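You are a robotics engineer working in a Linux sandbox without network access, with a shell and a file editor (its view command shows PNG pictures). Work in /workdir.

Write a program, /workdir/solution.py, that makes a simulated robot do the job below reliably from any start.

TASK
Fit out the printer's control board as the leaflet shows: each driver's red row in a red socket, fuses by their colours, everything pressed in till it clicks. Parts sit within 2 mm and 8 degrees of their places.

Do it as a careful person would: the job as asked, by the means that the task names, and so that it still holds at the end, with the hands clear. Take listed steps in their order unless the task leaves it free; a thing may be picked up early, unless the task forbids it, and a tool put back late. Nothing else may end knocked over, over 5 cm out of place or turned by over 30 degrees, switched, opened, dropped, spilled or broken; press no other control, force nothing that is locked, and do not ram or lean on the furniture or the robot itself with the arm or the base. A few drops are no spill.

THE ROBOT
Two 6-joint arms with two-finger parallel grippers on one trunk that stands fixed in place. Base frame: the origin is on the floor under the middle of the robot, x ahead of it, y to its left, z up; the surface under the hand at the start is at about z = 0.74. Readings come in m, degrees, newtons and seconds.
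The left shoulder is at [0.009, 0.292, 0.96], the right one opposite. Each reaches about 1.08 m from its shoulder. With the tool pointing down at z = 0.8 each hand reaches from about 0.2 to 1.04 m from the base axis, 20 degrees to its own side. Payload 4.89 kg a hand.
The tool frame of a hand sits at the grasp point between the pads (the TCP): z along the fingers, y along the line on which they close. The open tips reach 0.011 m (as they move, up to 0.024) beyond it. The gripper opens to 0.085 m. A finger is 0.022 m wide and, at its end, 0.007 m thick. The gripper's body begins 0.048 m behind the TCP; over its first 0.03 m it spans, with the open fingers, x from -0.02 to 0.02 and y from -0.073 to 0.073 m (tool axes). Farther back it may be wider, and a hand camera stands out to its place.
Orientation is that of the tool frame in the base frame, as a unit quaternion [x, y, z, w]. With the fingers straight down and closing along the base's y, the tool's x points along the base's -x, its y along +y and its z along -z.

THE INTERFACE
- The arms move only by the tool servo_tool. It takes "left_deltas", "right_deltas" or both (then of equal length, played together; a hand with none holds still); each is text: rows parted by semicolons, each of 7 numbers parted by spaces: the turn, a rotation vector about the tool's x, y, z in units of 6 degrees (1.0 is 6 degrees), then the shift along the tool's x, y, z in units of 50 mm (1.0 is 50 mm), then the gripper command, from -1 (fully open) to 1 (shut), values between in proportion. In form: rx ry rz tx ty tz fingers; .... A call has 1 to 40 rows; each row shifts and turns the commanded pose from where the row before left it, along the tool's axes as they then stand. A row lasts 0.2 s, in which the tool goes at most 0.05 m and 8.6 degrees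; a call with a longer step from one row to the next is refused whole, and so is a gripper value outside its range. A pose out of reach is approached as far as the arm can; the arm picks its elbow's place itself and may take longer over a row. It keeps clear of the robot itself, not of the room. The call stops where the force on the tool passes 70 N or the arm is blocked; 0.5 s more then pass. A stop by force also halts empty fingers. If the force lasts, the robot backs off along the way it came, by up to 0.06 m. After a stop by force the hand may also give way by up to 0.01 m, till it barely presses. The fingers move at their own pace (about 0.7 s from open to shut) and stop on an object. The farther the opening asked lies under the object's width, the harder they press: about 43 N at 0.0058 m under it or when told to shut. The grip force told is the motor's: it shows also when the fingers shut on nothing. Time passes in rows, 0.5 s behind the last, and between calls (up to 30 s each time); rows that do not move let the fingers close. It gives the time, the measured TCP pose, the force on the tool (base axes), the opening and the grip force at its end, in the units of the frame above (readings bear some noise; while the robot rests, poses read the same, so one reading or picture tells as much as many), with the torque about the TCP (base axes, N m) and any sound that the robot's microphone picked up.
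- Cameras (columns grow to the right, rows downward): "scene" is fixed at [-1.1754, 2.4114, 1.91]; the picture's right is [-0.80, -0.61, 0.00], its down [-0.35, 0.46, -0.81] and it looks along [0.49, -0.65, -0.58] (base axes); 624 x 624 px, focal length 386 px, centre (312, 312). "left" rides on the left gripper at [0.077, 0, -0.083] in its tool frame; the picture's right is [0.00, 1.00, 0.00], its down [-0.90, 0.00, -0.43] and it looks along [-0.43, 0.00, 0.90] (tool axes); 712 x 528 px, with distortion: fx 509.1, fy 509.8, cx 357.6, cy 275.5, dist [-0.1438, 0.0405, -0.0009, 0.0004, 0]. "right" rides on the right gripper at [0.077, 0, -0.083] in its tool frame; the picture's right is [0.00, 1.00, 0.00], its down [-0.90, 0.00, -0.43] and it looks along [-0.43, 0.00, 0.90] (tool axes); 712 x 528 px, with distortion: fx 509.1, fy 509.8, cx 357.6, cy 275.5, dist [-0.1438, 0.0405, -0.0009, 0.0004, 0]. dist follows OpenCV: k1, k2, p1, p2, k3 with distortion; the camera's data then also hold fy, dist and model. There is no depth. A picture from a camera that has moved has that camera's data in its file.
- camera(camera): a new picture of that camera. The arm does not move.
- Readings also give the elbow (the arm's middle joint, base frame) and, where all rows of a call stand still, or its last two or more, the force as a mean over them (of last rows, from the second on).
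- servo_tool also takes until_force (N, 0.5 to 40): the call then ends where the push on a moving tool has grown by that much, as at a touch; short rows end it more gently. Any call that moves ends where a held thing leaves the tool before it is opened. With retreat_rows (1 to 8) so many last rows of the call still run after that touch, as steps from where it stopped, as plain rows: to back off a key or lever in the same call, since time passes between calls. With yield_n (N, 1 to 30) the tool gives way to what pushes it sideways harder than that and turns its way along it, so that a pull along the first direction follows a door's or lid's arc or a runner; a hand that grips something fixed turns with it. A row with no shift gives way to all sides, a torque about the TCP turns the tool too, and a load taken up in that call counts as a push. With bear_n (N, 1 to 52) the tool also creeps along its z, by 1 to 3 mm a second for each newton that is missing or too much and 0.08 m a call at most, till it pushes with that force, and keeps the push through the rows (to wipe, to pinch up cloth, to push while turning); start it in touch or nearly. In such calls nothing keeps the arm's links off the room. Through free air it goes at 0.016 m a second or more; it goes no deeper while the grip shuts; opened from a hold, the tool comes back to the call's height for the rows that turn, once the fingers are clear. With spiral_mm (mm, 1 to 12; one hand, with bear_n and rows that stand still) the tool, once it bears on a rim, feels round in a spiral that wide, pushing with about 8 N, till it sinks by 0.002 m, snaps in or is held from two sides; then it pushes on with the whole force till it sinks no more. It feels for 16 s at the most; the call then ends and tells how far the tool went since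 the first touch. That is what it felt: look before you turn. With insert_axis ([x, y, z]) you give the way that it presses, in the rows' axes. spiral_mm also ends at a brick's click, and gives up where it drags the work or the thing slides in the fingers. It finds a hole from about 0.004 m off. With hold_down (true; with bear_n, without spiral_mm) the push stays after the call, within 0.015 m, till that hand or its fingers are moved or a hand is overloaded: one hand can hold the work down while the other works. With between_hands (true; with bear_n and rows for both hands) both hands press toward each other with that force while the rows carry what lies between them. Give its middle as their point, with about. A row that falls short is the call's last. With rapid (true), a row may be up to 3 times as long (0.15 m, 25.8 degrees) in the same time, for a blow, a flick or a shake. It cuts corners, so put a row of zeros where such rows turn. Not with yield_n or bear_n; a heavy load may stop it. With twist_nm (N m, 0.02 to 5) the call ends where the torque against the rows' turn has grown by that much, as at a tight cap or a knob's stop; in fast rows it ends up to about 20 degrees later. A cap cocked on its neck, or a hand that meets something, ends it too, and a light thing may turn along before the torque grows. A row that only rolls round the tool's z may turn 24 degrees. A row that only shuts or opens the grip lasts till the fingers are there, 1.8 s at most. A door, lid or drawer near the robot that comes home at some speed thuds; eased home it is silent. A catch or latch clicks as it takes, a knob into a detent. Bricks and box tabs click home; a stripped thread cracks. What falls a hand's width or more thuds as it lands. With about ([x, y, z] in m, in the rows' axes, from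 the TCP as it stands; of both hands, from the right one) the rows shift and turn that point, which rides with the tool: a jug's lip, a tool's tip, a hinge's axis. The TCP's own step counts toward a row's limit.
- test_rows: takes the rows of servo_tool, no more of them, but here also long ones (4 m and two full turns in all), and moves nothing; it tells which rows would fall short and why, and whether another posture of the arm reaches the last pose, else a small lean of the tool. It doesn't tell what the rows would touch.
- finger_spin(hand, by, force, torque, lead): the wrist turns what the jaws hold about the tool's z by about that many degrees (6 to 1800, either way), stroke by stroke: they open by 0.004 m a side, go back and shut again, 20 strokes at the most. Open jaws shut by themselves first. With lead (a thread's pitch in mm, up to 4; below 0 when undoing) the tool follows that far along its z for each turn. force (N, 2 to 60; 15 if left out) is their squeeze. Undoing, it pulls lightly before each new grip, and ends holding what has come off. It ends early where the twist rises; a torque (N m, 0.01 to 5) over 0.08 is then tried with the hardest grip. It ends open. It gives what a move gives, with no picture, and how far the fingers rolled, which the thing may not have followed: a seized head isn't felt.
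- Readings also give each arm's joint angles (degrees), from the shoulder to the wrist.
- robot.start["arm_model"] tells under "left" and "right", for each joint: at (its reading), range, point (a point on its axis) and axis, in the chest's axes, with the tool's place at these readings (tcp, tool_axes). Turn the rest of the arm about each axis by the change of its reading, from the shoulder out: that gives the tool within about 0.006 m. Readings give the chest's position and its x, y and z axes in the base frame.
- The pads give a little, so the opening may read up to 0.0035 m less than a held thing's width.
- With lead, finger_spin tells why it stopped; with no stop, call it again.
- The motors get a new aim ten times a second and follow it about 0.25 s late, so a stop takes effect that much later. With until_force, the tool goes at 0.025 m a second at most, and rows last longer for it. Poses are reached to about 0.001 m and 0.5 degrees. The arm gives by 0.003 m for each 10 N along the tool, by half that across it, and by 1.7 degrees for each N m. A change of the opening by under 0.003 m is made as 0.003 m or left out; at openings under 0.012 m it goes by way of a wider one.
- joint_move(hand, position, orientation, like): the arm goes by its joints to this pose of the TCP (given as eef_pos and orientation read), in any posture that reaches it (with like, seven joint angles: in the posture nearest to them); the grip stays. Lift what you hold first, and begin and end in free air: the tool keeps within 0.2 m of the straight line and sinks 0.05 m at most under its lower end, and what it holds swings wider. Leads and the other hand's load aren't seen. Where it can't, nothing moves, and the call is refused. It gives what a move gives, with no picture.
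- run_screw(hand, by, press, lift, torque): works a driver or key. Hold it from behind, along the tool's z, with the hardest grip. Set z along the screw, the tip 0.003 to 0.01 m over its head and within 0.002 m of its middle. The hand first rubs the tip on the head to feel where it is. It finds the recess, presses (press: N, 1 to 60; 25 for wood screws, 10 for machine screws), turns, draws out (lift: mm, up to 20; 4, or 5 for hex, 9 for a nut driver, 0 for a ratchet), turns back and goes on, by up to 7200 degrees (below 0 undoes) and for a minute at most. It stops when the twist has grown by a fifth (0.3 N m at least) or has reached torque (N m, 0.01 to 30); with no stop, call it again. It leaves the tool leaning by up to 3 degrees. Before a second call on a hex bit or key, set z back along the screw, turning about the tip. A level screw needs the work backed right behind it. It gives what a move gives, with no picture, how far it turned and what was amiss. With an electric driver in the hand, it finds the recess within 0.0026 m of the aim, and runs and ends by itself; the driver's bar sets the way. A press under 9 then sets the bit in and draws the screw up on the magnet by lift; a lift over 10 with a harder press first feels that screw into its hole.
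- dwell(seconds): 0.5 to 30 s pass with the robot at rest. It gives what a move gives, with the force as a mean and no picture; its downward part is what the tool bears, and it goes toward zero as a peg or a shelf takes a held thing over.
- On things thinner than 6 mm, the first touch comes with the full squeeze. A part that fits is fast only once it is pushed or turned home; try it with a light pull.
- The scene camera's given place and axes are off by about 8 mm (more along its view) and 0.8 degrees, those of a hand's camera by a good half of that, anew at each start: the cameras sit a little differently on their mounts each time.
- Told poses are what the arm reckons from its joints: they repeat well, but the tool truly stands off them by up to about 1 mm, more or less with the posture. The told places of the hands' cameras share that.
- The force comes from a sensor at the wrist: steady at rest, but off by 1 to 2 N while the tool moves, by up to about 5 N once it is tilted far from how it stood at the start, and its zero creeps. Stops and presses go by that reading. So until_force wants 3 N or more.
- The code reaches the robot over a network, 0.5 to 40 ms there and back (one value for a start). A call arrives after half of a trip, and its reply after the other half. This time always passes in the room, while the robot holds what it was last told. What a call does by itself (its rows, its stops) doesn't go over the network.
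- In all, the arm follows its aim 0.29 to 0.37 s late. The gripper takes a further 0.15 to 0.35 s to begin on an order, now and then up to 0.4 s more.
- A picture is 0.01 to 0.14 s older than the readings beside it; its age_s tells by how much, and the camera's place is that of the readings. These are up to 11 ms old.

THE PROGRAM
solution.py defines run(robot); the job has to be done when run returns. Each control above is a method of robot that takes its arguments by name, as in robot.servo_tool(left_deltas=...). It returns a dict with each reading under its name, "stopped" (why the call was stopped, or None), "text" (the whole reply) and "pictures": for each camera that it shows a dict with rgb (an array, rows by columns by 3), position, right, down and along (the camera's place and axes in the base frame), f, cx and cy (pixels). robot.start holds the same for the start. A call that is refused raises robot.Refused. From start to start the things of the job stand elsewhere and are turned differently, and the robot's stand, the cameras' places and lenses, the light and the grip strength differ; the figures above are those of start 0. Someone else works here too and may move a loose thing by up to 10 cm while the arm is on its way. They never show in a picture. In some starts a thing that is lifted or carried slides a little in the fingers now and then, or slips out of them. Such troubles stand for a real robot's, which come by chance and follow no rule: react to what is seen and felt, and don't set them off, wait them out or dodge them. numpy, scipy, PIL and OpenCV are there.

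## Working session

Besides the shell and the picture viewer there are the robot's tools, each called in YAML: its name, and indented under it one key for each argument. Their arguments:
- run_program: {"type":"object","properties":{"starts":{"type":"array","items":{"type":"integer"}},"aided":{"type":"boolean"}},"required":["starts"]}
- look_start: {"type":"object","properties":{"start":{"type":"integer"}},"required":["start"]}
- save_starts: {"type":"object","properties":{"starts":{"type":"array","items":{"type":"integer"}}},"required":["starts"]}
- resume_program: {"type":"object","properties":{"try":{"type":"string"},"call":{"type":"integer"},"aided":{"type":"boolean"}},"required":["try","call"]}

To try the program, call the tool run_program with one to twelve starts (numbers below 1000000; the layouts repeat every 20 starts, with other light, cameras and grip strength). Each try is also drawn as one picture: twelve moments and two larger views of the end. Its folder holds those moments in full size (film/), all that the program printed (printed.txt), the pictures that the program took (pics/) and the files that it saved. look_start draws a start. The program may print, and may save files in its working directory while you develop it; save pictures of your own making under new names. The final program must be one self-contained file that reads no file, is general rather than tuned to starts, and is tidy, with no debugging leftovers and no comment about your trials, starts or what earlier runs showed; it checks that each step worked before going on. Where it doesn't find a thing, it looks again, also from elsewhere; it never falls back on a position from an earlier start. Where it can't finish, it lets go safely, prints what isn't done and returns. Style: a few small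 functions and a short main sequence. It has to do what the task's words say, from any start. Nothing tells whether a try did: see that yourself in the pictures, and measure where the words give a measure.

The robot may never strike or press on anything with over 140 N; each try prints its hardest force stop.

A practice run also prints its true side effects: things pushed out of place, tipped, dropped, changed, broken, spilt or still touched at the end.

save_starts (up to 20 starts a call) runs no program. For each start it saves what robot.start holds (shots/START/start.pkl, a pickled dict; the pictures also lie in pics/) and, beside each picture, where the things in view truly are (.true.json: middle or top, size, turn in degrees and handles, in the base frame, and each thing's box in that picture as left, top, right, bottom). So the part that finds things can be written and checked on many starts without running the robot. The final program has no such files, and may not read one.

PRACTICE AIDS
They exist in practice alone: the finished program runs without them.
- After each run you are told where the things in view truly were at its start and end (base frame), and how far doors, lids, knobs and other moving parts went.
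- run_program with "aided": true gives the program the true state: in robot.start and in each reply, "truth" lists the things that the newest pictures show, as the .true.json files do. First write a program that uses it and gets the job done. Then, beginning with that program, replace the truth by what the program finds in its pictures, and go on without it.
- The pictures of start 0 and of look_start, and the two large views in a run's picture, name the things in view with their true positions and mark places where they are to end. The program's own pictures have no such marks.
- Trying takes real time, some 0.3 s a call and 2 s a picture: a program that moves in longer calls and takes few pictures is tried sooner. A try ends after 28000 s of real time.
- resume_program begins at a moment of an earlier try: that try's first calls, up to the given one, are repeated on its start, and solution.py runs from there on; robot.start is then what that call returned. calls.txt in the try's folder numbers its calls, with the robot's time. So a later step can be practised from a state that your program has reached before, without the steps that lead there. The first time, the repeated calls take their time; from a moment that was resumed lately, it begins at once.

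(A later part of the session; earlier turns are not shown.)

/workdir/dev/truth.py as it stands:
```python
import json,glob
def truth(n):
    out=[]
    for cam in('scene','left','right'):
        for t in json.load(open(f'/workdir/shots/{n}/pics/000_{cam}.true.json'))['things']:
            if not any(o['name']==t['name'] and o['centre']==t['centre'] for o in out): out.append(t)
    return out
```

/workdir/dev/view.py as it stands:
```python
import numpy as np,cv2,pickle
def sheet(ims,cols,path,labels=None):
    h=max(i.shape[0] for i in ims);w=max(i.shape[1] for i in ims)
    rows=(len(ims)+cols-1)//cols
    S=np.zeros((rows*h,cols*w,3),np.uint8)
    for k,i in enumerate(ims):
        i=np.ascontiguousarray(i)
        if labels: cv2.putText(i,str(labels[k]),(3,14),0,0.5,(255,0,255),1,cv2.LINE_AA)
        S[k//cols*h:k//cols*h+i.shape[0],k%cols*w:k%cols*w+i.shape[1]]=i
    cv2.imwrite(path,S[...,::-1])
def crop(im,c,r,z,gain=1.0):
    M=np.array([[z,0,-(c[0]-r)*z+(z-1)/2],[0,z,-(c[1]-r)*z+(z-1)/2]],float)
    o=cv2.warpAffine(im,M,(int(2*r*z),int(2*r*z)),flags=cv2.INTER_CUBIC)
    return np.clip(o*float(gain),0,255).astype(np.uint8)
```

```bash
cd /workdir && cat src/50_bench.py src/60_plan.py
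```

```text
# ---------------------------------------------------------------- the bench

DOWN = axes(-Z, -X)


def righted(T, most=30):
    """The pose with the tool tilted by no more than that many degrees."""
    excess = angle(T[:3, 2], -Z) - most
    return pose(T[:3, 3], turn(np.cross(Z, T[:3, 2]), excess) @ T[:3, :3]) if excess > 0 else T


class Bench:
    """The working arm, the seats that are still empty, and what is known of the table and the things on it."""

    def __init__(self, arm, board, seats):
        self.arm, self.board, self.seats = arm, board, seats
        self.table = self.rack = self.way_back = self.watched = None
        self.loose, self.hints, self.failures = [], [], []

    def scene(self, without=None):
        return [thing for thing in (self.board, self.rack, *self.loose) if thing and thing is not without]

    def lift(self, points, floor):
        """How far the points must rise to be above the floor and the leaflet. Out beyond the table's edge they may be lower."""
        if not self.table:
            return floor - points[:, 2].min()
        floor = floor - 4 * np.maximum(self.table.overhang(points) - 0.01, 0)
        return np.maximum(floor - points[:, 2], self.table.under_leaflet(points) + 0.01).max()

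    def raised(self, T):
        """The pose at travelling height. An empty hand passes over everything; a part is carried just clear of what is below."""
        arm = self.arm
        if not arm.held:
            return shifted(T, max(self.lift(np.r_[hand_at(T, 0.03).corners, arm.bulk(T)], SAFE_Z), 0) * Z)
        points = np.r_[apply(T, hand_at(T, arm.gap).shape.cloud), apply(T @ arm.held.pose, arm.held.shape.cloud), arm.bulk(T)]
        return shifted(T, self.lift(points, self.table.relief(*self.scene())[self.table.cell(points)] + 0.01) * Z)

    def route(self, *stops):
        """Poses by way of the stops, each high enough for its neighbours too."""
        stops, step = [self.raised(T) for T in stops], 0.015 if self.arm.held else 0.028
        path = stops[:1] + [self.raised(T) for A, B in zip(stops, stops[1:]) for T in self.arm.between(A, B, step)]
        heights = maximum_filter1d([T[2, 3] for T in path], 3)
        return [shifted(T, (z - T[2, 3]) * Z) for T, z in zip(path, heights)] + stops[-1:]

    def routes(self, start, end):
        """Ways between two poses, best first. A tilted hand is righted on the spot, and parts go round the board."""
        arm, A, B = self.arm, righted(start), righted(end)
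        found, way = [self.route(start, A, B, end)], arm.between(A, B, 0.01)
        for corner in apply(self.board.pose, np.array(list(product((-0.15, 0.15), (-0.105, 0.105), (0,))))) if arm.held else ():
            if -self.table.overhang(corner[None])[0] > 0.05:
                before, after = (np.linalg.norm(corner - T[:3, 3]) for T in (A, B))
                found.append(self.route(start, A, pose(corner, way[int(len(way) * before / (before + after))][:3, :3]), B, end))
        yield from sorted(found, key=lambda path: sum((T[2, 3] - TABLE_Z) ** 2 for T in path))
        yield self.route(start, end)
        ahead = bearing((start + end)[:3, 3] / 2 - arm.base)
        yield self.route(start, pose([*(arm.base + 0.7 * heading(ahead))[:2], SAFE_Z + 0.04], turn(Z, ahead) @ DOWN), end)

    def travel(self, T):
        """Go up, and across to above the pose."""
        arm = self.arm
        for path in self.routes(arm.aim, T):
            if all(arm.reaches(P, 0) for P in path):
                break
        path = [P for A, B in zip([arm.aim] + path, path) for P in arm.between(A, B, 0.02 if arm.held else 0.03)]
        if not arm.play(path):
            raise Trouble(f"the way was blocked: {arm.reply['stopped']}")

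    def look_from(self, target, options):
        """A view from the cheapest of the (cost, pose) options that the hand can take, if possible a clear one."""
        arm, around = self.arm, target + 0.012 * np.array([X, -X, Y, -Y])

        def hidden(T):
            eye = apply(T, arm.lens[:3, 3])
            return target[2] < TABLE_Z + 0.03 and self.board.cast(eye, unit(around - eye))[1].any()

        for _, T in sorted(options, key=lambda option: option[0] + 100 * hidden(option[1])):
            if arm.reaches(T, 0.01) and self.lift(np.r_[hand_at(T, 0.085).corners, arm.bulk(T)], TABLE_Z) < -0.01:
                arm.opening = 0.085
                self.travel(T)
                return arm.look()
        raise Trouble("there is no view of the place")

    def look_at(self, target, away, earlier=(), lengthwise=np.zeros(3)):
        """A view of the target from about that far away: from above, or else unlike the earlier views."""
        arm, options = self.arm, []
        for yaw, pitch in product(range(0, 360, 15), range(-20, 51, 10)):
            R = turn(Z, yaw) @ turn(Y, pitch) @ DOWN
            line = R @ arm.lens[:3, :3] @ unit([0, -0.1, 1])
            T = pose(target - away * line - R @ arm.lens[:3, 3], R)
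            T = shifted(T, line * distance(T, self.raised(T)) / line[2])
            news = [2 * min(angle(line, target - view.camera[:3, 3]), 35) + 0.4 * min(swivel(T, view.tool), 90)
                    for view in earlier]
            crosswise = 30 * abs(heading(yaw) @ lengthwise)
            options.append((angle(line, -Z) + 0.15 * swivel(T, arm.aim) + crosswise - min(news, default=0), T))
        return self.look_from(target, options)

    def look_beside(self, view, target, sides):
        """A view from beside that one. The hand does not turn between them, so the arm errs alike."""
        places = view.tool[:3, 3] + view.range(target) * np.array([*sides, 0.3 * Y, -0.3 * Y]) @ view.camera[:3, :3].T
        return self.look_from(target, [(rank, pose(place, self.arm.aim[:3, :3])) for rank, place in enumerate(places)])

    def look_twice(self, target, away):
        view = self.look_at(target, away)
        return [view, self.look_beside(view, target, (0.45 * X, -0.45 * X))]


def choose_arm(robot, seats):
    """Look for the board with both hands. The nearer arm is to work, and the other makes room."""
    arms = [Arm(robot, side) for side in ("left", "right")]
    ahead = (arms[0].tool + arms[1].tool)[:3, 3] / 2 + 0.28 * X
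    for aside, arm in product((0, -0.3, 0.3), arms):
        place = arm.aim[:3, 3]
        arm.move(pose(place, turn(Z, bearing(ahead + aside * Y - place)) @ turn(Y, -20) @ DOWN))
        if board := find_board(arm.look(), BOARD):
            worker, idle = sorted(arms, key=lambda arm: np.linalg.norm(arm.base - board.middle))
            outward = 25 * np.sign(idle.base[1])
            idle.move(pose(idle.base + 0.45 * heading(outward) + 0.16 * Z, turn(Z, outward) @ DOWN))
            return Bench(worker, board, seats)
    raise Trouble("the board is not to be seen")


def calibrate(bench):
    """Correct the camera's mount so that four views from different sides agree about the board."""
    tried, sightings = [], []
    while len(sightings) < 4:
        if len(tried) == 12:
            raise Trouble("the board does not show clearly")
        tried.append(bench.look_at(bench.board.pose[:3, 3], 0.25, tried))
        if board := find_board(tried[-1], bench.board.shape):
            sightings = [(view, seen) for view, seen in sightings if distance(seen.pose, board.pose) < 0.025]
            sightings.append((tried[-1], board))
            bench.board = board
    bench.board = agree(sightings)


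def survey(bench, aside=0.0, deeper=0.0):
    """Map the table, and find the rack and the loose parts."""
    places = [(0.1, side) for side in (0.27, 0, -0.27)] + [(0.31 + deeper, side) for side in (-0.27, 0, 0.27)]
    views = [bench.look_at(apply(bench.table.pose, np.array([depth, side + aside, 0])), 0.33) for depth, side in places]
    table = bench.table = Table(views, bench.board)
    scene = [bench.board, table.leaflet]
    bench.loose, bench.hints = find_parts(views, table, scene, [seat.part for seat in bench.seats])
    table.map_clutter(views, scene + bench.loose)
    bench.rack = find_rack(views, table, scene + bench.loose)
    keep("scene", *bench.scene(), table={k: v for k, v in vars(table).items() if k not in ('leaflet', 'cells')})  # DBG


def find_table(bench):
    """Look along the robot's side of the board for the table's front edge."""
    centre = np.r_[bench.board.middle[:2], TABLE_Z]
    ahead, left = heading(bearing(centre)), heading(bearing(centre) + 90)
    views = [bench.look_at(centre - 0.2 * ahead + side * left, 0.36) for side in (0.15, -0.15)]
    bench.table = Table(views, bench.board)


def locate_board(bench):
    """Find the board anew: it may have been moved."""
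    for away, aside in ((0.3, 0), (0.42, 0), (0.42, 0.15), (0.42, -0.15)):
        view = bench.look_at(bench.board.middle + aside * bench.table.pose[:3, 1], away)
        if board := find_board(view, bench.board.shape):
            bench.board = board
            break
    refit_board(bench, bench.look_twice(bench.board.pose[:3, 3], 0.25))


def refit_board(bench, views):
    """Fit the board to the views. The arm errs a little in each, so each is then shifted to agree with that board."""
    board = fit(views, levelled(bench.board), (0.05, 0.05, 2, 3, 3, 0.3))
    note("refit", (board.middle - bench.board.middle) * 1e3, edge_support(views, board))  # DBG
    for view in views:
        seen = fit([view], board, (0.1, 0.1, 0.3, 1.5, 1.5, 0.7), reaches=(5, 3, 2))
        view.told = board.pose @ inverse(seen.pose) @ view.told
    note("aligned", edge_support(views, board))  # DBG
    if edge_support(views, board) < 0.38:
        raise Trouble("the board is not where it was")
    bench.board = board


def view_board(bench):
    """Three views of the whole board, to which it is fitted."""
    centre = bench.board.pose[:3, 3]
    first = bench.look_at(centre, 0.23, lengthwise=bench.board.pose[:3, 0])
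    views = [first] + [bench.look_beside(first, centre, (side * X, side * Y)) for side in (0.31, -0.31)]
    refit_board(bench, views)
    return views


def watch_board(bench, views):
    """Keep these views of the board as it is now, to tell later what has fallen on it."""
    bench.watched = bench.board, views
    keep("watch", bench.board, ns=[v.n for v in views])  # DBG


def find_strays(bench, part):
    """Add the parts of that kind that have come to lie on the board since it was last watched."""
    earlier_board, earlier = bench.watched
    views = [bench.look_from(bench.board.pose[:3, 3], [(0, view.tool)]) for view in earlier]
    refit_board(bench, views)
    board = bench.board
    for view, then in zip(views, earlier):
        view.changed = changes(view, board, then, earlier_board)
    keep("strays", board, ns=[v.n for v in views], earlier=[v.n for v in earlier])  # DBG
    for spot in spots(views[0], part, board.pose[2, 3] + 0.012):
        if board.clearance(spot[None] - 0.02 * Z, 1) < part.radius / 2:
            score, thing = askew(views, part, spot, [board])
            note("stray", spot * 1e3, score, thing and show(thing))  # DBG
            if thing and apart(thing.middle, bench.loose):
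                bench.loose.insert(0, thing)


# ---------------------------------------------------------------- planning

ROLLS = pose(), pose(rotation=turn(Z, 180))


@dataclass
class Carry:
    """One way to carry a part: the tool's pose in the part's frame, the width held, and where the part goes."""
    cost: float
    grip: np.ndarray = None
    width: float = 0.0
    goal: Thing = None
    play: float = 7 * MM

    @property
    def opening(self):
        return max(self.width + self.play, 13 * MM)


def both_ways(carry):
    return [replace(carry, grip=carry.grip @ roll) for roll in ROLLS]


def approach(tool):
    """The steepest way up along the pads."""
    return unit(Z - tool[:3, 1] * tool[2, 1])


def grips(thing, goal, seating):
    """The carries by the part's handles whose fingertips keep off what it rests on now and at the goal."""
    ups, found = [thing.pose[2, :3], goal.pose[2, :3]], []
    for rank, (closing, height, width, lowest) in enumerate(thing.shape.handles):
        if seating and lowest is None or np.abs(ups @ closing).max() > 0.45:
            continue
        centre, width = height * MM * Z, width * MM
        floors = [(up, (thing.shape.corners @ up).min() + 1.2 * MM) for up in ups]
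        floors += [(Z, (lowest + 2 * (not seating)) * MM)] if lowest else []
        tips = np.array(list(product((-0.011, 0.011), (-width / 2 - 0.011, width / 2 + 0.011), (0,))))
        for degrees in range(-24, 25, 3) if seating else range(-78, 79, 3):
            along = turn(closing, degrees) @ unit(closing * (closing @ ups[1]) - ups[1])
            tilt = angle(along, -ups[0])
            if tilt > 79:
                continue
            frame, tip = axes(along, np.cross(closing, along)), centre + 7 * MM * along
            for up, level in floors * 4:
                away = up - closing * (closing @ up)
                tip = tip + away / (away @ up) * max(level - ((tip + tips @ frame.T) @ up).min(), 0)
            x, _, z = (centre - tip) @ frame / MM
            on_pad = min(11 - abs(x), -z, 5)
            cost = 0.5 * rank + 3 * closing[2] + (tilt / 45) ** 2 + (degrees / (14 if seating else 45)) ** 2 + 0.4 * (5 - on_pad)
            if on_pad > 0.3:
                found += both_ways(Carry(cost, pose(tip - fingertip(width) * along, frame), width, goal))
    return found


def pinches(thing, goal):
    """The carries that get a part out of a tight place by whatever of it the pads can squeeze, the more squarely the better."""
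    part, up, found = thing.shape, thing.pose[2, :3], []
    closings = [*np.eye(3)[np.abs(up) < 0.65], *(heading(yaw) @ thing.pose[:3, :3] for yaw in range(0, 180, 15))]
    for closing, lean, aside, depth in product(closings, range(-60, 61, 20), range(-15, 16, 5), range(7, -9, -3)):
        along = turn(closing, lean) @ unit(closing * (closing @ up) - up)
        frame = axes(along, np.cross(closing, along))
        tip = part.middle + frame @ (aside, 0, depth) * MM
        points = (np.r_[part.corners, part.outline[0]] - tip) @ frame / MM
        bite = np.minimum(11 - np.abs(points[:, 0]), -points[:, 2])
        across = points[bite > 0, 1]
        low, high = across.min(initial=0), across.max(initial=0)
        touched = [points[(bite > 0.7) & (np.abs(points[:, 1] - side) < 0.4)][:, ::2] for side in (low, high)]
        if high - low > 4 and all(map(len, touched)):
            skew = cdist(*touched).min() / (high - low)
            cost = (lean / 30) ** 2 + (aside / 7) ** 2 + 0.3 * (7 - depth) + 10 * skew + 15 * (1 - np.abs(closing).max())
            grip = pose(tip + frame[:, 1] * (low + high) / 2 * MM - fingertip((high - low) * MM) * along, frame)
            for play, more in ((7, 0), (3.5, 2)):
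                found += both_ways(Carry(cost + more, grip, (high - low) * MM, goal, play * MM))
    return found


def hindrance(bench, tool, gap, scene):
    """A cost for having the hand there: infinite if it cannot be, 0 with plenty of room."""
    arm, hand = bench.arm, hand_at(tool, gap)
    if not (arm.reaches(tool) and arm.reaches(bench.raised(tool), 0)):
        return np.inf
    bulk = arm.bulk(tool)
    points = np.r_[hand.points, bulk]
    if bench.table.clearance(points) < 0.7 * MM or hand.room(scene, MM) < 0.7 * MM or bench.board.clearance(bulk, 0.01) < 0.01:
        return np.inf
    tight = 1 - hand.at(shifted(tool, 4 * MM * Z)).room(scene, 5 * MM) / (5 * MM)
    on_plate = 1 - hand.room([Thing(RACK, shifted(bench.rack.pose, 2 * MM * Z))], 2 * MM) / (2 * MM) if bench.rack else 0
    failed = sum(distance(tool, T) < 0.03 and swivel(tool, T @ roll) < 25 for T, roll in product(bench.failures, ROLLS))
    return (6 * tight ** 2 + 6 * bench.table.cluttered(points) + 15 * on_plate + 2 * (not arm.reaches(tool, 15 * MM))
            + 100 * max(bench.lift(points, TABLE_Z), 0) + 5 * failed)


def best_carry(bench, thing, carries, scene, limit):
    """The cheapest of the carries, with what hinders it at both ends, if that costs less than the limit."""
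    best = Carry(limit)
    for carry in sorted(carries, key=lambda carry: carry.cost):
        for end in (thing, carry.goal):
            tool = end.pose @ carry.grip
            if carry.cost < best.cost:
                carry.cost += hindrance(bench, tool, carry.opening, scene)
            hands = (hand_at(shifted(tool, back * MM * approach(tool)), carry.opening) for back in (0, 5, 10, 20))
            if carry.cost < best.cost and any(hand.room([end, *scene], MM) < 0.7 * MM for hand in hands):
                carry.cost = np.inf
        best = min(best, carry, key=lambda carry: carry.cost)
    return best if best.goal else Carry(np.inf)


def find_station(bench, scene):
    """A pose on the table near its edge, with free room around, where the hand can come in nearly level."""
    table, options, best = bench.table, [], (np.inf, None)
    level = pose((-0.016, 0, 0.02), turn(Y, -77) @ DOWN)
    for side, yaw, depth in product(np.arange(*table.ends, 0.015), range(-30, 31, 10), (68, 60, 52)):
        station = table.pose @ pose((depth * MM, side, 0), turn(Z, yaw))
        room = min(thing.clearance(station[None, :3, 3], 0.07) for thing in scene)
        if room > 0.025 and bench.arm.reaches(station @ level, 0.01):
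            options.append((40 * (0.07 - room) + abs(yaw) / 30 + 5 * abs(side) + (68 - depth) / 10, station))
    for cost, station in sorted(options, key=lambda option: option[0]):
        if cost < best[0]:
            cost += max(hindrance(bench, shifted(station @ level, slack * table.pose[:3, 0]), 0.03, scene) for slack in (0, 2 * MM))
            best = min(best, (cost, station), key=lambda option: option[0])
    if best[1] is None:
        raise Trouble("there is no free place near the table's edge")
    return best[1]


def seated(board, seat):
    """The seat's part in each way that it may sit on the board."""
    thing = Thing(seat.part, board.pose @ pose(np.array(seat.place) * MM))
    return [thing] if seat.part.keyed else [thing, thing.reversed]


def plan(bench, thing, seat, regrasp=5):
    """The next carry on the cheapest way to the seat, by way of up to two stops, and whether it is the last."""
    scene = bench.scene(thing)

    def onward(start, ends, best, ways=grips):
        for rest_of_way, end in sorted(ends, key=lambda pair: pair[0]):
            if rest_of_way < best.cost:
                carry = best_carry(bench, start, ways(start, end, rest_of_way == 0), scene, best.cost - rest_of_way)
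                best = min(best, replace(carry, cost=carry.cost + rest_of_way), key=lambda carry: carry.cost)
        return best

    ends = seats = [(0, goal) for goal in seated(bench.board, seat)]
    best = onward(thing, seats, Carry(np.inf))
    if best.cost > 2 * regrasp and thing.shape is not FAN_MOUNT:
        station = find_station(bench, scene)
        places = [station @ pose(rotation=turn(Z, yaw)) for yaw in range(0, 360, 90)]
        stops = [thing.at(place @ rest) for rest in thing.shape.rests for place in places]
        for _ in range(2):
            ends = [(onward(stop, ends, Carry(best.cost - regrasp)), stop) for stop in stops]
            ends = [(carry.cost + regrasp, stop) for carry, stop in ends if carry.goal]
            best = onward(thing, ends, best)
        foot = np.r_[thing.middle[:2], thing.corners[:, 2].min() - MM]
        if np.linalg.norm(station[:3, 3] - foot) > 0.03:
            anyhow = [(6 * regrasp, thing.at(place @ shifted(thing.pose, -foot))) for place in places]
            best = onward(thing, anyhow, best, lambda start, end, _: pinches(start, end))
    if not best.goal:
        raise Trouble("there is no way to take hold of it")
    return best, any(best.goal is goal for _, goal in seats)
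```

```bash
cd /workdir && cat src/70_act.py src/90_main.py; sed -n 1,25p src/30_vision.py
```

```text
# ---------------------------------------------------------------- handling

def inspect(bench, thing):
    """The loose part on the table as two close views show it, or None."""
    views, part = bench.look_twice(thing.middle, 0.2), thing.shape
    bench.loose = [other for other in bench.loose if other is not thing]
    scene = [bench.board, *bench.loose]
    near = [spot for spot in spots(views[0], part, thing.middle[2]) if np.linalg.norm(spot - thing.middle) < 0.04]
    spot = min(near, key=lambda spot: np.linalg.norm(spot - thing.middle), default=thing.middle)
    score, seen = settle(views, resting(views[0], part, spot, scene), (0.3, 0.3, 15, 4, 4, 1.5), scene, (5, 3, 2))
    if seen:
        note("raw", score, show(seen))  # DBG
        lying = seen.at(shifted(seen.pose, (TABLE_Z - seen.corners[:, 2].min()) * Z))
        seen = lying if lying.room(bench.loose, MM) else seen
    if near and score < 0.7:
        score, seen = max((score + 0.1, seen), askew(views, part, spot, scene), key=lambda pair: pair[0])
    note("inspect", score, seen and show(seen), seen and (seen.middle - thing.middle) * 1e3); keep("inspect", seen, score=score)  # DBG
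    if seen:
        bench.loose.insert(0, seen)
    else:
        bench.failures.append(pose(thing.middle))
    return seen


def lower(arm, target, force=4, way=Z):
    """Go down to the target, at last slowly and along that way, till something is touched. Tells the height that is left."""
    far, near = (shifted(target, min(gap * MM, (arm.aim - target)[2, 3]) * way) for gap in (20, 8))
    arm.play(arm.between(arm.aim, far, 5 * MM) + arm.between(far, near, 5 * MM) + arm.between(near, target, MM), until_force=force)
    note("lower", (arm.tool - target)[:3, 3] * 1e3, arm.force, arm.reply["stopped"] and arm.reply["stopped"][:80])  # DBG
    return (arm.tool - target)[2, 3] if arm.reply["stopped"] else 0.0


def rise(bench):
    """Go straight up to the travelling height, slowly at first."""
    arm = bench.arm
    clear = shifted(arm.aim, 0.012 * Z)
    arm.play(arm.between(arm.aim, clear, 4 * MM) + arm.between(clear, bench.raised(clear), 0.015))


def take(bench, thing, carry):
    """Close the fingers on the part and lift it. For a thin one they first go down till they touch the table."""
    arm, tool = bench.arm, thing.pose @ carry.grip
    arm.opening = carry.opening
    bench.travel(shifted(tool, 0.02 * approach(tool)))
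    bench.failures.append(tool)
    idle, deeper = arm.force, 3.5 * MM * (thing.corners[:, 2].max() < TABLE_Z + 7 * MM)
    if lower(arm, shifted(tool, -deeper * approach(tool)), way=approach(tool)) > 3.5 * MM + deeper:
        raise Trouble("the fingers met something above it")
    arm.jaws(0)
    note("closed", arm.gap * 1e3, carry.width * 1e3, arm.force, (arm.tool - tool)[:3, 3] * 1e3, arm.reply[arm.side + '_finger_force'])  # DBG
    if arm.gap > carry.width + 2.5 * MM:
        let_go(bench, carry.opening)
        raise Trouble("what the fingers hold is too wide")
    bench.loose.remove(thing)
    miss = (inverse(arm.tool) @ tool)[:3, 3] * (1, 0, 1)
    arm.held, bench.way_back = thing.at(shifted(inverse(carry.grip), miss)), replace(carry, goal=thing)
    arm.check_grip()
    start = arm.aim
    arm.move(shifted(start, 6 * MM * Z), 3 * MM)
    note("load", idle - arm.force)  # DBG
    if (idle - arm.force)[2] > 4:
        arm.move(start, 3 * MM)
        let_go(bench, carry.opening)
        raise Trouble("it does not come free")
    rise(bench)
    bench.failures.pop()


def let_go(bench, opening):
    bench.arm.held = None
    bench.arm.jaws(opening)
    rise(bench)


def set_down(bench, carry, leeway=12 * MM):
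    """Put the held part down at the carry's goal, if it gets within the leeway of it."""
    tool = carry.goal.pose @ inverse(bench.arm.held.pose)
    bench.travel(tool)
    if lower(bench.arm, shifted(tool, -3 * MM * Z)) > leeway:
        raise Trouble("something is in the way on the table")
    let_go(bench, carry.opening)
    bench.loose.insert(0, carry.goal)


def slid(view, held, scene, frame):
    """The held part, moved if the picture clearly shows that it has slid or pivoted between the pads."""
    guesses = [held.at(nudged(held.pose, np.r_[np.radians(pivot) * frame[:, 1], shift * MM * frame[:, 0]], held.middle))
               for pivot in range(-20, 21, 5) for shift in np.arange(-6, 6.1, 1.5)]
    guesses.sort(key=lambda guess: swivel(guess.pose, held.pose) * 5 - colour_support([view], guess, scene))
    guesses = [held.at(shifted(held.pose, side * MM * frame[:, 1])) for side in (-1, 0, 1)] + guesses[:12]
    fits = [fit([view], guess, (0.2, 0.3, 0.3, 1.5, 0.6, 0.1), scene, (5, 3, 2), frame) for guess in guesses]
    return max([held] + fits, key=lambda thing: likeness([view], thing, scene) + 0.1 * (thing is held) - swivel(thing.pose, held.pose) / 50)


def sight(bench, carry):
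    """Correct the held part's pose in the fingers, and the board's pose, from a new picture.

    One picture tells little about the part's distance, so that stays as it was.
    """
    view, board = bench.arm.look(), levelled(bench.board)
    gripped = bench.arm.held.at(view.tool @ bench.arm.held.pose)
    line = axes(gripped.middle - view.camera[:3, 3], view.tool[:3, 0])
    held = fit([view], gripped, (0.2, 0.2, 0.3, 0.5, 0.3, 0.1), [board], frame=line)
    if edge_support([view], held, [board]) < 0.55:
        before = held  # DBG
        held = slid(view, held, [board], line)
        if held is not before: note("has slid", (held.middle - gripped.middle) @ line * 1e3, swivel(held.pose, gripped.pose), np.array([(edge_support([view], t, [board]), likeness([view], t, [board])) for t in (before, held)]).ravel())  # DBG
    board = fit([view], board, (0.1, 0.1, 0.5, 1.5, 1.5, 0.7), [held])
    note("sight held", (held.middle - gripped.middle) @ view.tool[:3, :3] * 1e3, Rotation.from_matrix(held.pose[:3, :3] @ gripped.pose[:3, :3].T).as_rotvec(degrees=True) @ view.tool[:3, :3], edge_support([view], held, [board]), "board", (board.middle - bench.board.middle) * 1e3, round(board.pose[2, 3] * 1e3, 1), bearing(board.pose[:3, 0]) - bearing(bench.board.pose[:3, 0]), edge_support([view], board, [held])); keep("sight", held, board, gripped)  # DBG
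    if edge_support([view], board, [held]) < 0.3:
        raise Trouble("the board is not where it was")
    bench.arm.held, bench.board = held.at(inverse(view.tool) @ held.pose), board
    if edge_support([view], held, [board]) < 0.22 or swivel(bench.arm.held.pose, inverse(carry.grip)) > 12:
        raise Trouble("it has shifted in the fingers")
    if held.shape.keyed and likeness([view], held.reversed, [board]) > likeness([view], held, [board]) + 0.02:
        raise Trouble("it is the wrong way round")


def steer(arm, target, tolerance):
    """Hop till the held part stands right over its place: the arm ignores steps under a millimetre."""
    aim, corners = target, arm.held.corners
    for _ in range(6):
        arm.play(arm.between(arm.aim, shifted(aim, 3 * MM * Z), 4 * MM) + [aim])
        error = np.linalg.norm((apply(target, corners) - apply(arm.tool, corners))[:, :2], axis=1).max()
        note("steer", error * 1e3, step_to(target, arm.tool, target[:3, 3]) * [57.3, 57.3, 57.3, 1e3, 1e3, 1e3])  # DBG
        if error < tolerance:
            break
        aim = nudged(arm.aim, 0.7 * step_to(target, arm.tool, target[:3, 3]), target[:3, 3])


def feel(arm, above, tolerance):
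    """Bring the held part straight down from that pose till it touches."""
    steer(arm, above, tolerance)
    lower(arm, shifted(arm.aim, -12 * MM * Z), 5)


def correct_distance(arm, height):
    """The held part stands on a rim that it seemed to be this high above: correct that along the line of sight."""
    line = arm.held.middle - arm.lens[:3, 3]
    if abs(height) < 4.5 * MM:
        arm.held = arm.held.at(shifted(arm.held.pose, -height * line / (line @ arm.tool[2, :3])))


def press(arm, mouth=np.inf):
    """Push down ever harder till it clicks, slips aside, or won't get below the mouth's height. Tells if it clicked.

    The bending arm would push sideways too, so it gives way to that.
    """
    start, idle = arm.tool, arm.force
    for force in (8, 16, 24, 32, 40, 46, 52, 52):
        arm.bear(force, (arm.force - idle) * 0.25 * MM)
        note("press", force, arm.tool[:3, 3] * 1e3, arm.force, arm.reply.get("heard"), (arm.aim - arm.tool)[:2, 3] * 1e3, (arm.tool[2, 3] - mouth) * 1e3 - 1)  # DBG
        if arm.clicked or np.linalg.norm((arm.tool - start)[:2, 3]) > 3 * MM or force >= 24 and arm.tool[2, 3] > mouth:
            break
    if arm.clicked:
        arm.bear(max(force, 16))
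    arm.bear(2, (arm.tool - arm.aim)[:3, 3])
    return arm.clicked


def press_on_top(bench, thing):
    """Press a part that sticks in its socket with the shut fingers, till it clicks."""
    arm, top = bench.arm, apply(thing.pose, thing.shape.high[:, 2].max() * Z)
    frames = [turn(Z, yaw) @ turn(Y, -lean) @ DOWN for lean in (0, 8, 16, 24) for yaw in range(0, 360, 15)]
    tool = min((pose(top - fingertip(0) * frame[:, 2], frame) for frame in frames),
               key=lambda tool: angle(tool[:3, 2], -Z) + hindrance(bench, shifted(tool, 2 * MM * Z), 0, [bench.board]))
    arm.jaws(0)
    bench.travel(tool)
    bench.failures.append(pose(thing.middle))
    arm.clicked = False
    lower(arm, shifted(tool, -3 * MM * Z))
    if not press(arm):
        raise Trouble("it does not click")
    rise(bench)


def insert(bench, seat, carry):
    """Lead the held part into its seat and press it till it clicks. Gives the part.

    A touch on the rim first tells how far down the part hangs. One that sticks is left there, not pulled out.
    """
    arm, home = bench.arm, inverse(bench.board.pose) @ carry.goal.pose

    def over(height, aside=(0, 0, 0)):
        shift = bench.board.pose[:3, :3] @ (aside + (seat.depth + height) * Z) * MM
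        return shifted(bench.board.pose @ home, shift) @ inverse(arm.held.pose)

    def height():
        return (arm.tool - over(0))[2, 3]

    def state(tag):  # DBG
        d = inverse(bench.board.pose @ home) @ arm.tool @ arm.held.pose  # DBG
        tr = [t for t in arm.reply.get('truth', []) if np.linalg.norm(np.array(t['centre']) - apply(bench.board.pose @ home, seat.part.middle)) < 0.015 and 'unit' not in t['name']]  # DBG
        note(tag, (d[:3, 3] * 1e3 - seat.depth * Z) * (np.sign(home[0, 0]), np.sign(home[0, 0]), 1), Rotation.from_matrix(d[:3, :3]).as_rotvec(degrees=True), arm.force, round(arm.gap * 1e3, 1), arm.reply.get('heard'), [(t['centre'], t['yaw'], t['tilt']) for t in tr])  # DBG
    bench.travel(over(0))
    sight(bench, carry)
    lower(arm, over(9))
    for attempt, aside in enumerate((0 * X, 0 * X, 0.8 * X, -0.8 * X, 0.8 * Y, -0.8 * Y)):
        sight(bench, carry)
        feel(arm, over(3.5, seat.rim), 0.9 * MM)
        state("rim")  # DBG
        correct_distance(arm, max(height(), 0) if attempt else height())
        arm.move(over(9), 4 * MM)
        sight(bench, carry)
        arm.clicked, mouth = False, over(-1)[2, 3]
        feel(arm, over(3.5, aside), 0.45 * MM)
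        state("touch")  # DBG
        if height() > MM:
            correct_distance(arm, height())
        elif press(arm, mouth) or arm.tool[2, 3] < mouth:
            state("pressed")  # DBG
            thing = arm.held.at(arm.tool @ arm.held.pose)
            let_go(bench, carry.opening)
            if not arm.clicked:
                raise Trouble("it sticks in its socket")
            return thing
        arm.move(over(9), 4 * MM)
    raise Trouble("it does not go in")


def with_part(board, thing):
    """The board with a seated part as a piece of it."""
    ranges = apply(inverse(board.pose) @ thing.pose, np.stack([thing.shape.low, thing.shape.high], 1)) / MM
    return Thing(Shape(board.shape.boxes + [(box[0], *new.T) for box, new in zip(thing.shape.boxes, ranges)]), board.pose)


# ---------------------------------------------------------------- the job

def empty_hand(bench):
    """Lift the hand, and put what it holds back where it was taken from."""
    rise(bench)
    if bench.arm.held:
        set_down(bench, bench.way_back, np.inf)


def take_stock(bench, part, mishaps):
    """Look everything over again, each time from a little elsewhere."""
    empty_hand(bench)
    locate_board(bench)
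    survey(bench, 0.06 * (mishaps % 3 - 1), 0.06 * (mishaps > 1))
    if bench.watched and np.abs(bench.watched[0].corners - bench.board.corners).max() < 0.015:
        find_strays(bench, part)
    else:
        bench.watched = None


def troubles(bench, thing):
    return sum(np.linalg.norm(T[:3, 3] - thing.middle) < 0.03 for T in bench.failures)


def next_thing(bench, part):
    """A loose part of that kind: one that has fallen on the board, else an easy one that lies in the way."""
    def rank(thing):
        return troubles(bench, thing), max(apply(inverse(bench.table.pose), thing.middle)[0], 0.08)

    things = sorted((thing for thing in bench.loose if thing.shape is part), key=rank)
    for thing in things:
        if thing.middle[2] > bench.board.pose[2, 3]:
            return thing
    hints = [hint for hint in bench.hints if hint.shape is part and not troubles(bench, hint)]
    for thing in things[:1] + (hints[:4] if all(troubles(bench, thing) for thing in things) else []):
        if seen := inspect(bench, thing):
            return seen
    raise Trouble("it is not to be seen")


def nearest_way(bench, seat, thing):
    return min(seated(bench.board, seat), key=lambda goal: swivel(goal.pose, thing.pose))


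def advance(bench, seat):
    """Take a part one step nearer to the seat. Gives the part once it is home."""
    thing = next_thing(bench, seat.part)
    offset = inverse(nearest_way(bench, seat, thing).pose) @ thing.pose
    in_socket = np.hypot(*offset[:2, 3]) < 1.6 * MM and offset[2, 3] < (seat.depth + 1) * MM and swivel(offset, pose()) < 9
    note('offset', offset[:3, 3] * 1e3, swivel(offset, pose())) if thing.middle[2] > 0.78 else 0  # DBG
    if in_socket and troubles(bench, thing) < 2:
        press_on_top(bench, thing)
    elif not in_socket or offset[2, 3] > 0.7 * MM:
        carry, last = plan(bench, thing, seat)
        note('plan', carry.cost, carry.width * 1e3, angle((thing.pose @ carry.grip)[:3, 2], -Z), angle((carry.goal.pose @ carry.grip)[:3, 2], -Z), show(carry.goal))  # DBG
        take(bench, thing, carry)
        return insert(bench, seat, carry) if last else set_down(bench, carry)
    bench.loose.remove(thing)
    return thing


def confirm(bench, seat, thing):
    """Count the clicked part as a piece of the board from now on, unless new pictures show its seat empty."""
    bare, thing = bench.board, nearest_way(bench, seat, thing)
    bench.board = with_part(bare, thing)
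    try:
        views = view_board(bench)
    except Trouble:
        bench.watched = None
        return
    thing, bare = thing.at(bench.board.pose @ inverse(bare.pose) @ thing.pose), bare.at(bench.board.pose)
    seen = fit(views, thing, (1, 1, 1, 0.5, 0.5, 2), [bare], (4, 3, 2))
    note("confirm", likeness(views, seen, [bare]), (seen.middle - thing.middle) @ bench.board.pose[:3, :3] * 1e3)  # DBG
    if likeness(views, seen, [bare]) < 0.33:
        bench.board = bare
        raise Trouble("it is not in its seat")
    watch_board(bench, views)


def fit_part(bench, seat):
    """Bring a part to the seat, step by step, and take stock anew after each mishap."""
    mishaps, stale, bench.failures = 0, False, []
    for _ in range(30):
        try:
            if stale:
                take_stock(bench, seat.part, mishaps)
                stale = False
            checkpoint(bench, seat)  # DBG
            if not bench.watched:
                watch_board(bench, view_board(bench))
            if thing := advance(bench, seat):
                return confirm(bench, seat, thing)
        except Trouble as trouble:
            print(f"{seat.part.name}: {trouble}")
            mishaps, stale = mishaps + 1, True
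            if mishaps == 9:
                break
    raise Trouble(f"the {seat.part.name} could not be fitted")


def insist(step, *arguments):
    """Do a step, in up to three attempts."""
    for _ in range(2):
        with suppress(Trouble):
            return step(*arguments)
    return step(*arguments)


def fit_all(bench):
    """Fill the seats in their order. However that ends, the hand ends empty and clear."""
    try:
        while bench.seats:
            fit_part(bench, bench.seats[0])
            bench.seats.pop(0)
    finally:
        insist(empty_hand, bench)


def run(robot):
    seats = list(SEATS)
    try:
        bench = choose_arm(robot, seats)
        for step in (find_table, calibrate, survey):
            insist(step, bench)
        fit_all(bench)
        print("All parts have clicked into their seats.")
    except Trouble as trouble:
        print(f"Stopped: {trouble}. Not fitted: {', '.join(seat.part.name for seat in seats)}.")
# ---------------------------------------------------------------- pictures

class View:
    """A hand camera's picture, placed by the arm's own reading. The correction of the mount is shared with the arm."""

    def __init__(self, picture, tool, lens, mount, gap):
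        self.tool, self.told, self.mount = tool, tool @ lens, mount
        self.fingers = Thing(Shape(hand_at(self.tool, gap).shape.boxes[:8]), self.tool)
        self.matrix = np.array([[picture["f"], 0, picture["cx"]], [0, picture["fy"], picture["cy"]], [0, 0, 1]])
        self.dist = np.array(picture["dist"], float)
        rgb = cv2.GaussianBlur(picture["rgb"].astype(np.float32), (0, 0), 0.7)
        self.rgb = rgb / table_colour(rgb)
        self.tint = tints(self.rgb)
        self.bare = (self.tint == 0) & (self.rgb.min(2) > 0.84 * self.rgb.max(2))
        self.changed = None

    @cached_property
    def covered(self):
        """Where the fan mount's large orange plate shows."""
        plate = cv2.morphologyEx(np.uint8(self.tint == TINTS.index("orange")), cv2.MORPH_OPEN, np.ones((15, 15)))
        return cv2.dilate(plate, np.ones((9, 9)))

    @property
    def camera(self):
        return self.told @ mount_correction(*self.mount)
```

```bash
cd /workdir && cp -r src bak/src_039b && cat dev/strayeval.py | head -60; cat dev/mk.sh
```

```text
# replay find_strays' vision on the recorded stray events, against the truth
exec(open('/workdir/dev/lib.py').read())
import os,re
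tr=open('/workdir/dev/trace.py').read(); exec(tr[tr.index('def restore'):])
only=os.environ.get('ONLY','')
for d in sorted(sum([glob.glob('/workdir/runs/'+p) for p in sys.argv[1:]],[])):
    R=Run(os.path.basename(d))
    for n,tag,things,more in R.log['notes']:
        if tag!='strays': continue
        s=max(k for k in R.log['states'] if k<n); seat=SEATS[R.log['states'][s]['seat']]; part=seat.part
        if only not in part.name: continue
        board=R.things('strays',n)[0]; eb=R.things('watch',n)[0]
        views=[R.view(m) for m in more['ns']]; earlier=[R.view(m) for m in more['earlier']]
        T=[x for m in more['ns'] for x in R.calls[m-1][2].get('truth',[]) if part.name in x['name'] and x['centre'][2]>0.79]
        T={tuple(x['centre']):x for x in T if not any(np.linalg.norm(np.array(x['centre'])-seated(board,q)[0].middle)<0.004 for q in SEATS[:SEATS.index(seat)])}
        if not T: continue
        b=Bench(None,board,SEATS[SEATS.index(seat):]); b.watched=(eb,earlier); it=iter(views); b.look_from=lambda *a:next(it); t=time.time()
        b.board=eb; refit_board(b,earlier); b.watched=(b.board,earlier); b.board=board
        find_strays(b,part)
        x=list(T.values())[0]
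        print(d[-11:],n,part.name,'true',x['centre'],x['yaw'],x['tilt'],'|',*[f"{(th.middle-x['centre'])*1e3} tilt {angle(th.pose[:3,2],Z):.0f} yaw {bearing(th.pose[:3,0]):.0f} like {likeness(views,th,[b.board]):.2f};" for th in b.loose],f'{time.time()-t:.0f}s',flush=True)
#!/bin/bash
# mk.sh [experiment.py] | mk.sh -r RUN CALL 'seat indices (python expr, optional)'
cd /workdir
if [ "$1" = "-r" ]; then
python3 - "$2" "$3" "${4:-None}" > /tmp/exp.py <<'P'
import sys,pickle,glob,base64,zlib
S=pickle.load(open(glob.glob(f'/workdir/runs/{sys.argv[1]}*')[0]+'/trace.pkl','rb'))['states'][int(sys.argv[2])]
print(f'''def run(robot):
    import base64, zlib
    S = pickle.loads(zlib.decompress(base64.b64decode({base64.b64encode(zlib.compress(pickle.dumps(S)))!r})))
    bench = restore(robot, S); bench.seats = [SEATS[k] for k in {sys.argv[3]} or range(S["seat"], 12)]
    fit_all(bench)''')
P
set -- /tmp/exp.py
fi
cat src/[0-9]*.py $EXTRA $1 dev/trace.py > solution.py
python3 -c "import ast;ast.parse(open('solution.py').read())"
```

```bash
cd /workdir && ls runs | tail -60 | tr '\n' ' '; echo; time python3 dev/strayeval.py '03*' 2>&1 | cut -c1-220 > /tmp/stray_before.txt; cat /tmp/stray_before.txt
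```

```text
022_start32 022_start33 022_start34 023_start35 023_start36 023_start37 023_start38 023_start39 024_start11 024_start13 024_start14 024_start17 024_start3 024_start8 025_start1 025_start10 025_start12 025_start15 025_start4 025_start6 026_start0 026_start11 026_start7 026_start9 027_start9 028_start16 028_start2 028_start21 028_start25 028_start32 028_start34 029_start24 029_start26 029_start28 029_start32 029_start33 029_start35 030_start26 031_start10 031_start17 031_start18 031_start19 031_start26 031_start3 032_start26 033_start26 034_start12 034_start13 035_start13 035_start15 035_start16 036_start16 037_start16 038_start13 039_start20 039_start22 039_start27 039_start29 039_start36 039_start38 
Still running in the background as job /tmp/bash_jobs.1000/1dc4d914c80e (pid 12191).
```

```bash
cd /workdir && cat /tmp/stray_before.txt; cat /tmp/bash_jobs.1000/1dc4d914c80e/stderr
```

```text
031_start17 823 plug true [0.771, -0.16, 0.811] 83.0 1 | [0.26 0.52 0.56] tilt 0 yaw 83 like 0.84; 23s
031_start17 895 plug true [0.768, -0.162, 0.808] -100.0 22 | [0.33 0.2  0.91] tilt 23 yaw -99 like 0.96; 20s
034_start12 209 driver true [0.921, -0.21, 0.808] 175.0 0 | [-0.55  1.57  1.4 ] tilt 0 yaw 175 like 1.02; 29s
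034_start12 501 driver true [0.838, -0.202, 0.808] 175.0 0 | [-0.96  0.25  0.57] tilt 1 yaw 175 like 1.00; 32s
034_start12 989 red fuse true [0.943, -0.167, 0.811] 175.0 1 | [-0.34  0.5   0.33] tilt 2 yaw -5 like 1.12; 19s
034_start12 1155 yellow fuse true [0.891, -0.162, 0.811] 175.0 0 | [-0.24  1.63  0.48] tilt 1 yaw 175 like 1.04; 21s
034_start12 1263 relay true [0.856, -0.167, 0.814] -5.0 40 | [-0.1   0.72 -0.39] tilt 41 yaw 174 like 1.00; 21s
034_start12 1413 plug true [0.825, -0.149, 0.811] 175.0 14 | [-0.01  0.42  1.07] tilt 14 yaw 175 like 0.91; 30s
034_start12 1547 plug true [0.802, -0.147, 0.81] 175.0 26 | [-0.41  0.61  1.58] tilt 26 yaw 175 like 1.01; 35s
034_start12 1665 fan mount true [0.865, -0.205, 0.834] 175.0 0 | [-0.14  0.46  1.42] tilt 0 yaw -5 like 0.92; 68s
034_start13 159 driver true [0.839, -0.079, 0.808] -96.0 0 | [ 0.82  0.34 -0.14] tilt 0 yaw -98 like 0.65; 12s
034_start13 444 driver true [0.83, -0.163, 0.808] -96.0 0 | [ 0.51 -0.72  0.67] tilt 6 yaw -98 like 0.85; 23s
034_start13 627 red fuse true [0.796, -0.057, 0.81] 84.0 1 | [0.96 0.37 1.23] tilt 1 yaw 84 like 1.08; 19s
034_start13 776 yellow fuse true [0.791, -0.109, 0.81] -96.0 1 | [0.34 0.43 1.54] tilt 1 yaw -96 like 0.96; 21s
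034_start13 882 relay true [0.777, -0.141, 0.813] 84.0 34 | [-0.28 -0.24  1.51] tilt 33 yaw 84 like 0.92; 20s
034_start13 1036 plug true [0.776, -0.174, 0.81] -96.0 18 | [-0.16 -0.28  1.34] tilt 17 yaw -95 like 0.71; 23s
034_start13 1088 plug true [0.777, -0.179, 0.809] -100.0 29 | [ 0.4  -0.56  1.43] tilt 28 yaw -100 like 0.78; 22s
035_start13 154 driver true [0.864, -0.137, 0.808] -96.0 0 | [ 0.56 -0.44  0.97] tilt 1 yaw -97 like 0.95; 30s
035_start13 421 driver true [0.854, -0.221, 0.808] -96.0 0 | [-0.02  0.02  0.56] tilt 1 yaw -97 like 0.95; 32s
035_start13 611 red fuse true [0.821, -0.114, 0.81] 84.0 0 | [0.66 0.06 0.28] tilt 1 yaw 83 like 1.03; 21s
035_start13 763 yellow fuse true [0.816, -0.166, 0.81] -96.0 2 | [-0.09  0.38  0.94] tilt 2 yaw 84 like 1.00; 20s
035_start13 868 relay true [0.802, -0.199, 0.814] 83.0 32 | [-0.09  0.61 -0.82] tilt 31 yaw 83 like 0.88; 20s
035_start13 1023 plug true [0.801, -0.232, 0.81] -96.0 21 | [-0.3   0.07  1.22] tilt 21 yaw -96 like 0.95; 31s
035_start13 1149 plug true [0.798, -0.259, 0.81] -96.0 0 | [-0.64  0.53  0.94] tilt 2 yaw -96 like 0.91; 31s
035_start15 135 driver true [0.872, -0.199, 0.808] -111.0 0 | [0.45 0.35 1.28] tilt 0 yaw -112 like 1.04; 29s
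035_start15 382 driver true [0.842, -0.277, 0.808] -111.0 0 | [-0.33  0.32  0.71] tilt 1 yaw -111 like 1.02; 49s
035_start15 622 red fuse true [0.837, -0.166, 0.81] -111.0 0 | [0.22 0.73 0.63] tilt 3 yaw -111 like 1.05; 33s
035_start15 793 yellow fuse true [0.818, -0.214, 0.811] -111.0 1 | [0.39 0.15 0.33] tilt 1 yaw -111 like 1.04; 20s
035_start15 956 relay true [0.806, -0.246, 0.816] 68.0 8 | [  2.73   0.05 -11.52] tilt 24 yaw 159 like 0.63; 21s
035_start15 1117 plug true [0.789, -0.269, 0.811] -111.0 10 | [-1.09  0.39  1.23] tilt 12 yaw -111 like 0.94; 31s
035_start15 1266 plug true [0.79, -0.267, 0.811] -111.0 28 | [0.16 0.21 0.67] tilt 27 yaw -111 like 0.98; 31s
035_start15 1409 plug true [0.776, -0.302, 0.811] -111.0 21 | [-0.22 -0.22  0.35] tilt 21 yaw -111 like 1.06; 33s
035_start16 143 driver true [0.888, -0.267, 0.808] -167.0 0 | [0.68 0.05 1.06] tilt 1 yaw -167 like 1.03; 28s
035_start16 422 driver true [0.807, -0.285, 0.808] -167.0 0 | [-0.29 -0.46  1.14] tilt 0 yaw -167 like 0.96; 33s
Traceback (most recent call last):
  File "/workdir/dev/strayeval.py", line 18, in <module>
    b.board=eb; refit_board(b,earlier); b.watched=(b.board,earlier); b.board=board
                ~~~~~~~~~~~^^^^^^^^^^^
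  File "/tmp/sol_cat.py", line 1115, in refit_board
    raise Trouble("the board is not where it was")
Trouble: the board is not where it was

real	16m10.200s
user	15m56.193s
sys	0m3.120s
```

```bash
cd /workdir && cat dev/lib.py | head -60; cat dev/trace.py | head -80
```

```text
import glob,sys,pickle,time,json
sys.path.insert(0,'/workdir/dev')
_src=''.join(open(f).read() for f in sorted(glob.glob('/workdir/src/[0-9]*.py')))
open('/tmp/sol_cat.py','w').write(_src)
exec(compile(_src,'/tmp/sol_cat.py','exec'))
from view import sheet,crop
from truth import truth
np.set_printoptions(precision=2,suppress=True,linewidth=170)
CAM=pose([0.077,0,-0.083],axes(np.array([-0.43,0,0.9028]),Y))
def told_pose(picture): return pose(picture["position"], axes(picture["along"], np.array(picture["right"])))
def mkview(p,mount,gap=0.085,lens=CAM,tool=None):
    v=View(p,told_pose(p)@inverse(lens) if tool is None else tool,lens,mount,gap);v.raw=p['rgb'];return v
def overlay(v,things,z=2,c=None,r=None,gain=None,scene=(),fingers=False):
    im=np.clip(v.rgb*(gain or 170),0,255).astype(np.uint8)
    if c is None: o=np.zeros(2);im=cv2.resize(im,None,fx=z,fy=z,interpolation=cv2.INTER_CUBIC if z>=1 else cv2.INTER_AREA)
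    else: o=np.array(c)-r;im=crop(im,c,r,z)
    for th in list(things)+[v.fingers]*fingers:
        P=th.shape.outline[0] if th is v.fingers else find_edges(v,th,2,[s for s in scene if s is not th])[0]
        for u in (v.project(apply(th.pose,P))-o)*z+(z-1)/2:
            if 0<=u[0]<im.shape[1]-1 and 0<=u[1]<im.shape[0]-1: im[int(round(u[1])),int(round(u[0]))]=(0,255,255) if th is v.fingers else (255,0,255)
    return im
PAL=np.array([(200,200,200),(0,0,0),(255,0,0),(255,140,0),(255,255,0),(0,200,0),(0,80,255)],np.uint8)
def show(th): return f"{getattr(th.shape,'name','thing')} {th.middle*1e3} tilt {angle(th.pose[:3,2],Z):.1f} xz {th.pose[2,0]:.2f} yz {th.pose[2,1]:.2f} yaw {bearing(th.pose[:3,2 if abs(th.pose[2,2])<.7 else 0]):.1f} low {th.corners[:,2].min()*1e3-740:.1f}"
VERBOSE=[False]
def note(*a):
    if VERBOSE[0]: print(*[round(float(x), 3) if isinstance(x, (float, np.floating)) else x for x in a])
def keep(*a,**k): pass
class Run:
    def __init__(s,name):
        s.dir=glob.glob(f'/workdir/runs/{name}*')[0];s.log=pickle.load(open(s.dir+'/trace.pkl','rb'));s.calls=s.log['calls'];s.ns=[v['n'] for v in s.log['views']]
        s.start=int(s.dir.split('start')[1].split('_')[0])
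    def view(s,n,mount=None):
        v=[v for v in s.log['views'] if v['n']==n][0];f=sorted([f for f in glob.glob(s.dir+'/pics/*.png') if '/000_' not in f],key=lambda f:int(f.split('/')[-1].split('_')[0]))[s.ns.index(n)]
        p=json.load(open(f[:-3]+'json'));p['rgb']=cv2.imread(f)[...,::-1].copy()
        w=mkview(p,v['mount'] if mount is None else mount,v['gap'],v['lens'],v.get('tool'));w.n=n;return w
    def things(s,tag,before=10**9):
        n=[n for n in s.log['notes'] if n[1]==tag and n[0]<=before][-1];by={p.name:p for p in PARTS}
        return [Thing(by.get(nm) or Shape(b),T) for nm,b,T in n[2]]


# ---------------------------------------------------------------- development only
import pickle, time, traceback
np.set_printoptions(precision=2, suppress=True, linewidth=170)
_LOG = dict(calls=[], views=[], notes=[])
_print = print
def print(*a):
    _print(f"[{len(_LOG['calls'])}]", *[round(float(x), 3) if isinstance(x, (float, np.floating)) else x for x in a], flush=True); note(*a)
def note(*a):
    with open('notes.txt', 'a') as f: _print(f"[{len(_LOG['calls'])}]", *[round(float(x), 3) if isinstance(x, (float, np.floating)) else x for x in a], file=f)
def show(th): return f"{getattr(th.shape,'name','thing')} {th.middle*1e3} tilt {angle(th.pose[:3,2],Z):.1f} xz {th.pose[2,0]:.2f} yz {th.pose[2,1]:.2f} yaw {bearing(th.pose[:3,2 if abs(th.pose[2,2])<.7 else 0]):.1f} low {th.corners[:,2].min()*1e3-740:.1f}"
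def keep(tag, *things, **more):
    _LOG['notes'].append((len(_LOG['calls']), tag, [(getattr(t.shape, 'name', None), t.shape.boxes, t.pose) for t in things if t], more))
class _Robot:
    def __init__(self, robot): self._r = robot; self.start = robot.start; self.Refused = robot.Refused
    def __getattr__(self, name):
        def call(**k):
            r = getattr(self._r, name)(**k)
            _LOG['calls'].append((name, k, {a: b for a, b in r.items() if a != 'pictures'}))
            return r
        return call
_view = View.__init__
def _init(self, picture, tool, lens, mount, gap):
    _view(self, picture, tool, lens, mount, gap); self.n = len(_LOG['calls'])
    _LOG['views'].append(dict(n=self.n, mount=mount, lens=lens, gap=gap, tool=tool))
View.__init__ = _init
_run = run
def run(robot):
    t = time.process_time()
    try: _run(_Robot(robot))
    finally:
        _LOG['start'] = {a: b for a, b in robot.start.items() if a != 'pictures'}
        pickle.dump(_LOG, open('trace.pkl', 'wb')); print('cpu', time.process_time() - t)
def checkpoint(bench, seat):
    import copy
    pack = lambda t: t and (getattr(t.shape, 'name', None), t.shape.boxes, t.pose)
    _LOG.setdefault('states', {})[len(_LOG['calls'])] = copy.deepcopy(dict(seat=SEATS.index(seat), board=pack(bench.board), rack=pack(bench.rack), loose=[pack(t) for t in bench.loose],
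        table={k: pack(v) if k == 'leaflet' else v for k, v in vars(bench.table).items() if k != 'cells'}, arm={k: v for k, v in vars(bench.arm).items() if k not in ('robot', 'reply')}))
    note('== checkpoint', seat.part.name)
def restore(robot, S):
    by = {p.name: p for p in PARTS}; unpack = lambda t: t and Thing(by.get(t[0]) or Shape(t[1]), t[2])
    arm = Arm.__new__(Arm); vars(arm).update(S['arm']); arm.robot = robot; arm.clicked = False; arm.reply = robot and robot.start
    bench = Bench(arm, unpack(S['board']), SEATS[S['seat']:]); bench.rack = unpack(S['rack']); bench.loose = [unpack(t) for t in S['loose']]
    bench.table = Table.__new__(Table); vars(bench.table).update(S['table'])
    bench.table.leaflet = unpack(S['table']['leaflet']) if 'leaflet' in S['table'] else Thing(Shape([("white", (0, 2), span(0, 4000), (0, 297))]), bench.table.pose @ pose(0.41 * X, turn(Y, 25)))
    return bench
```

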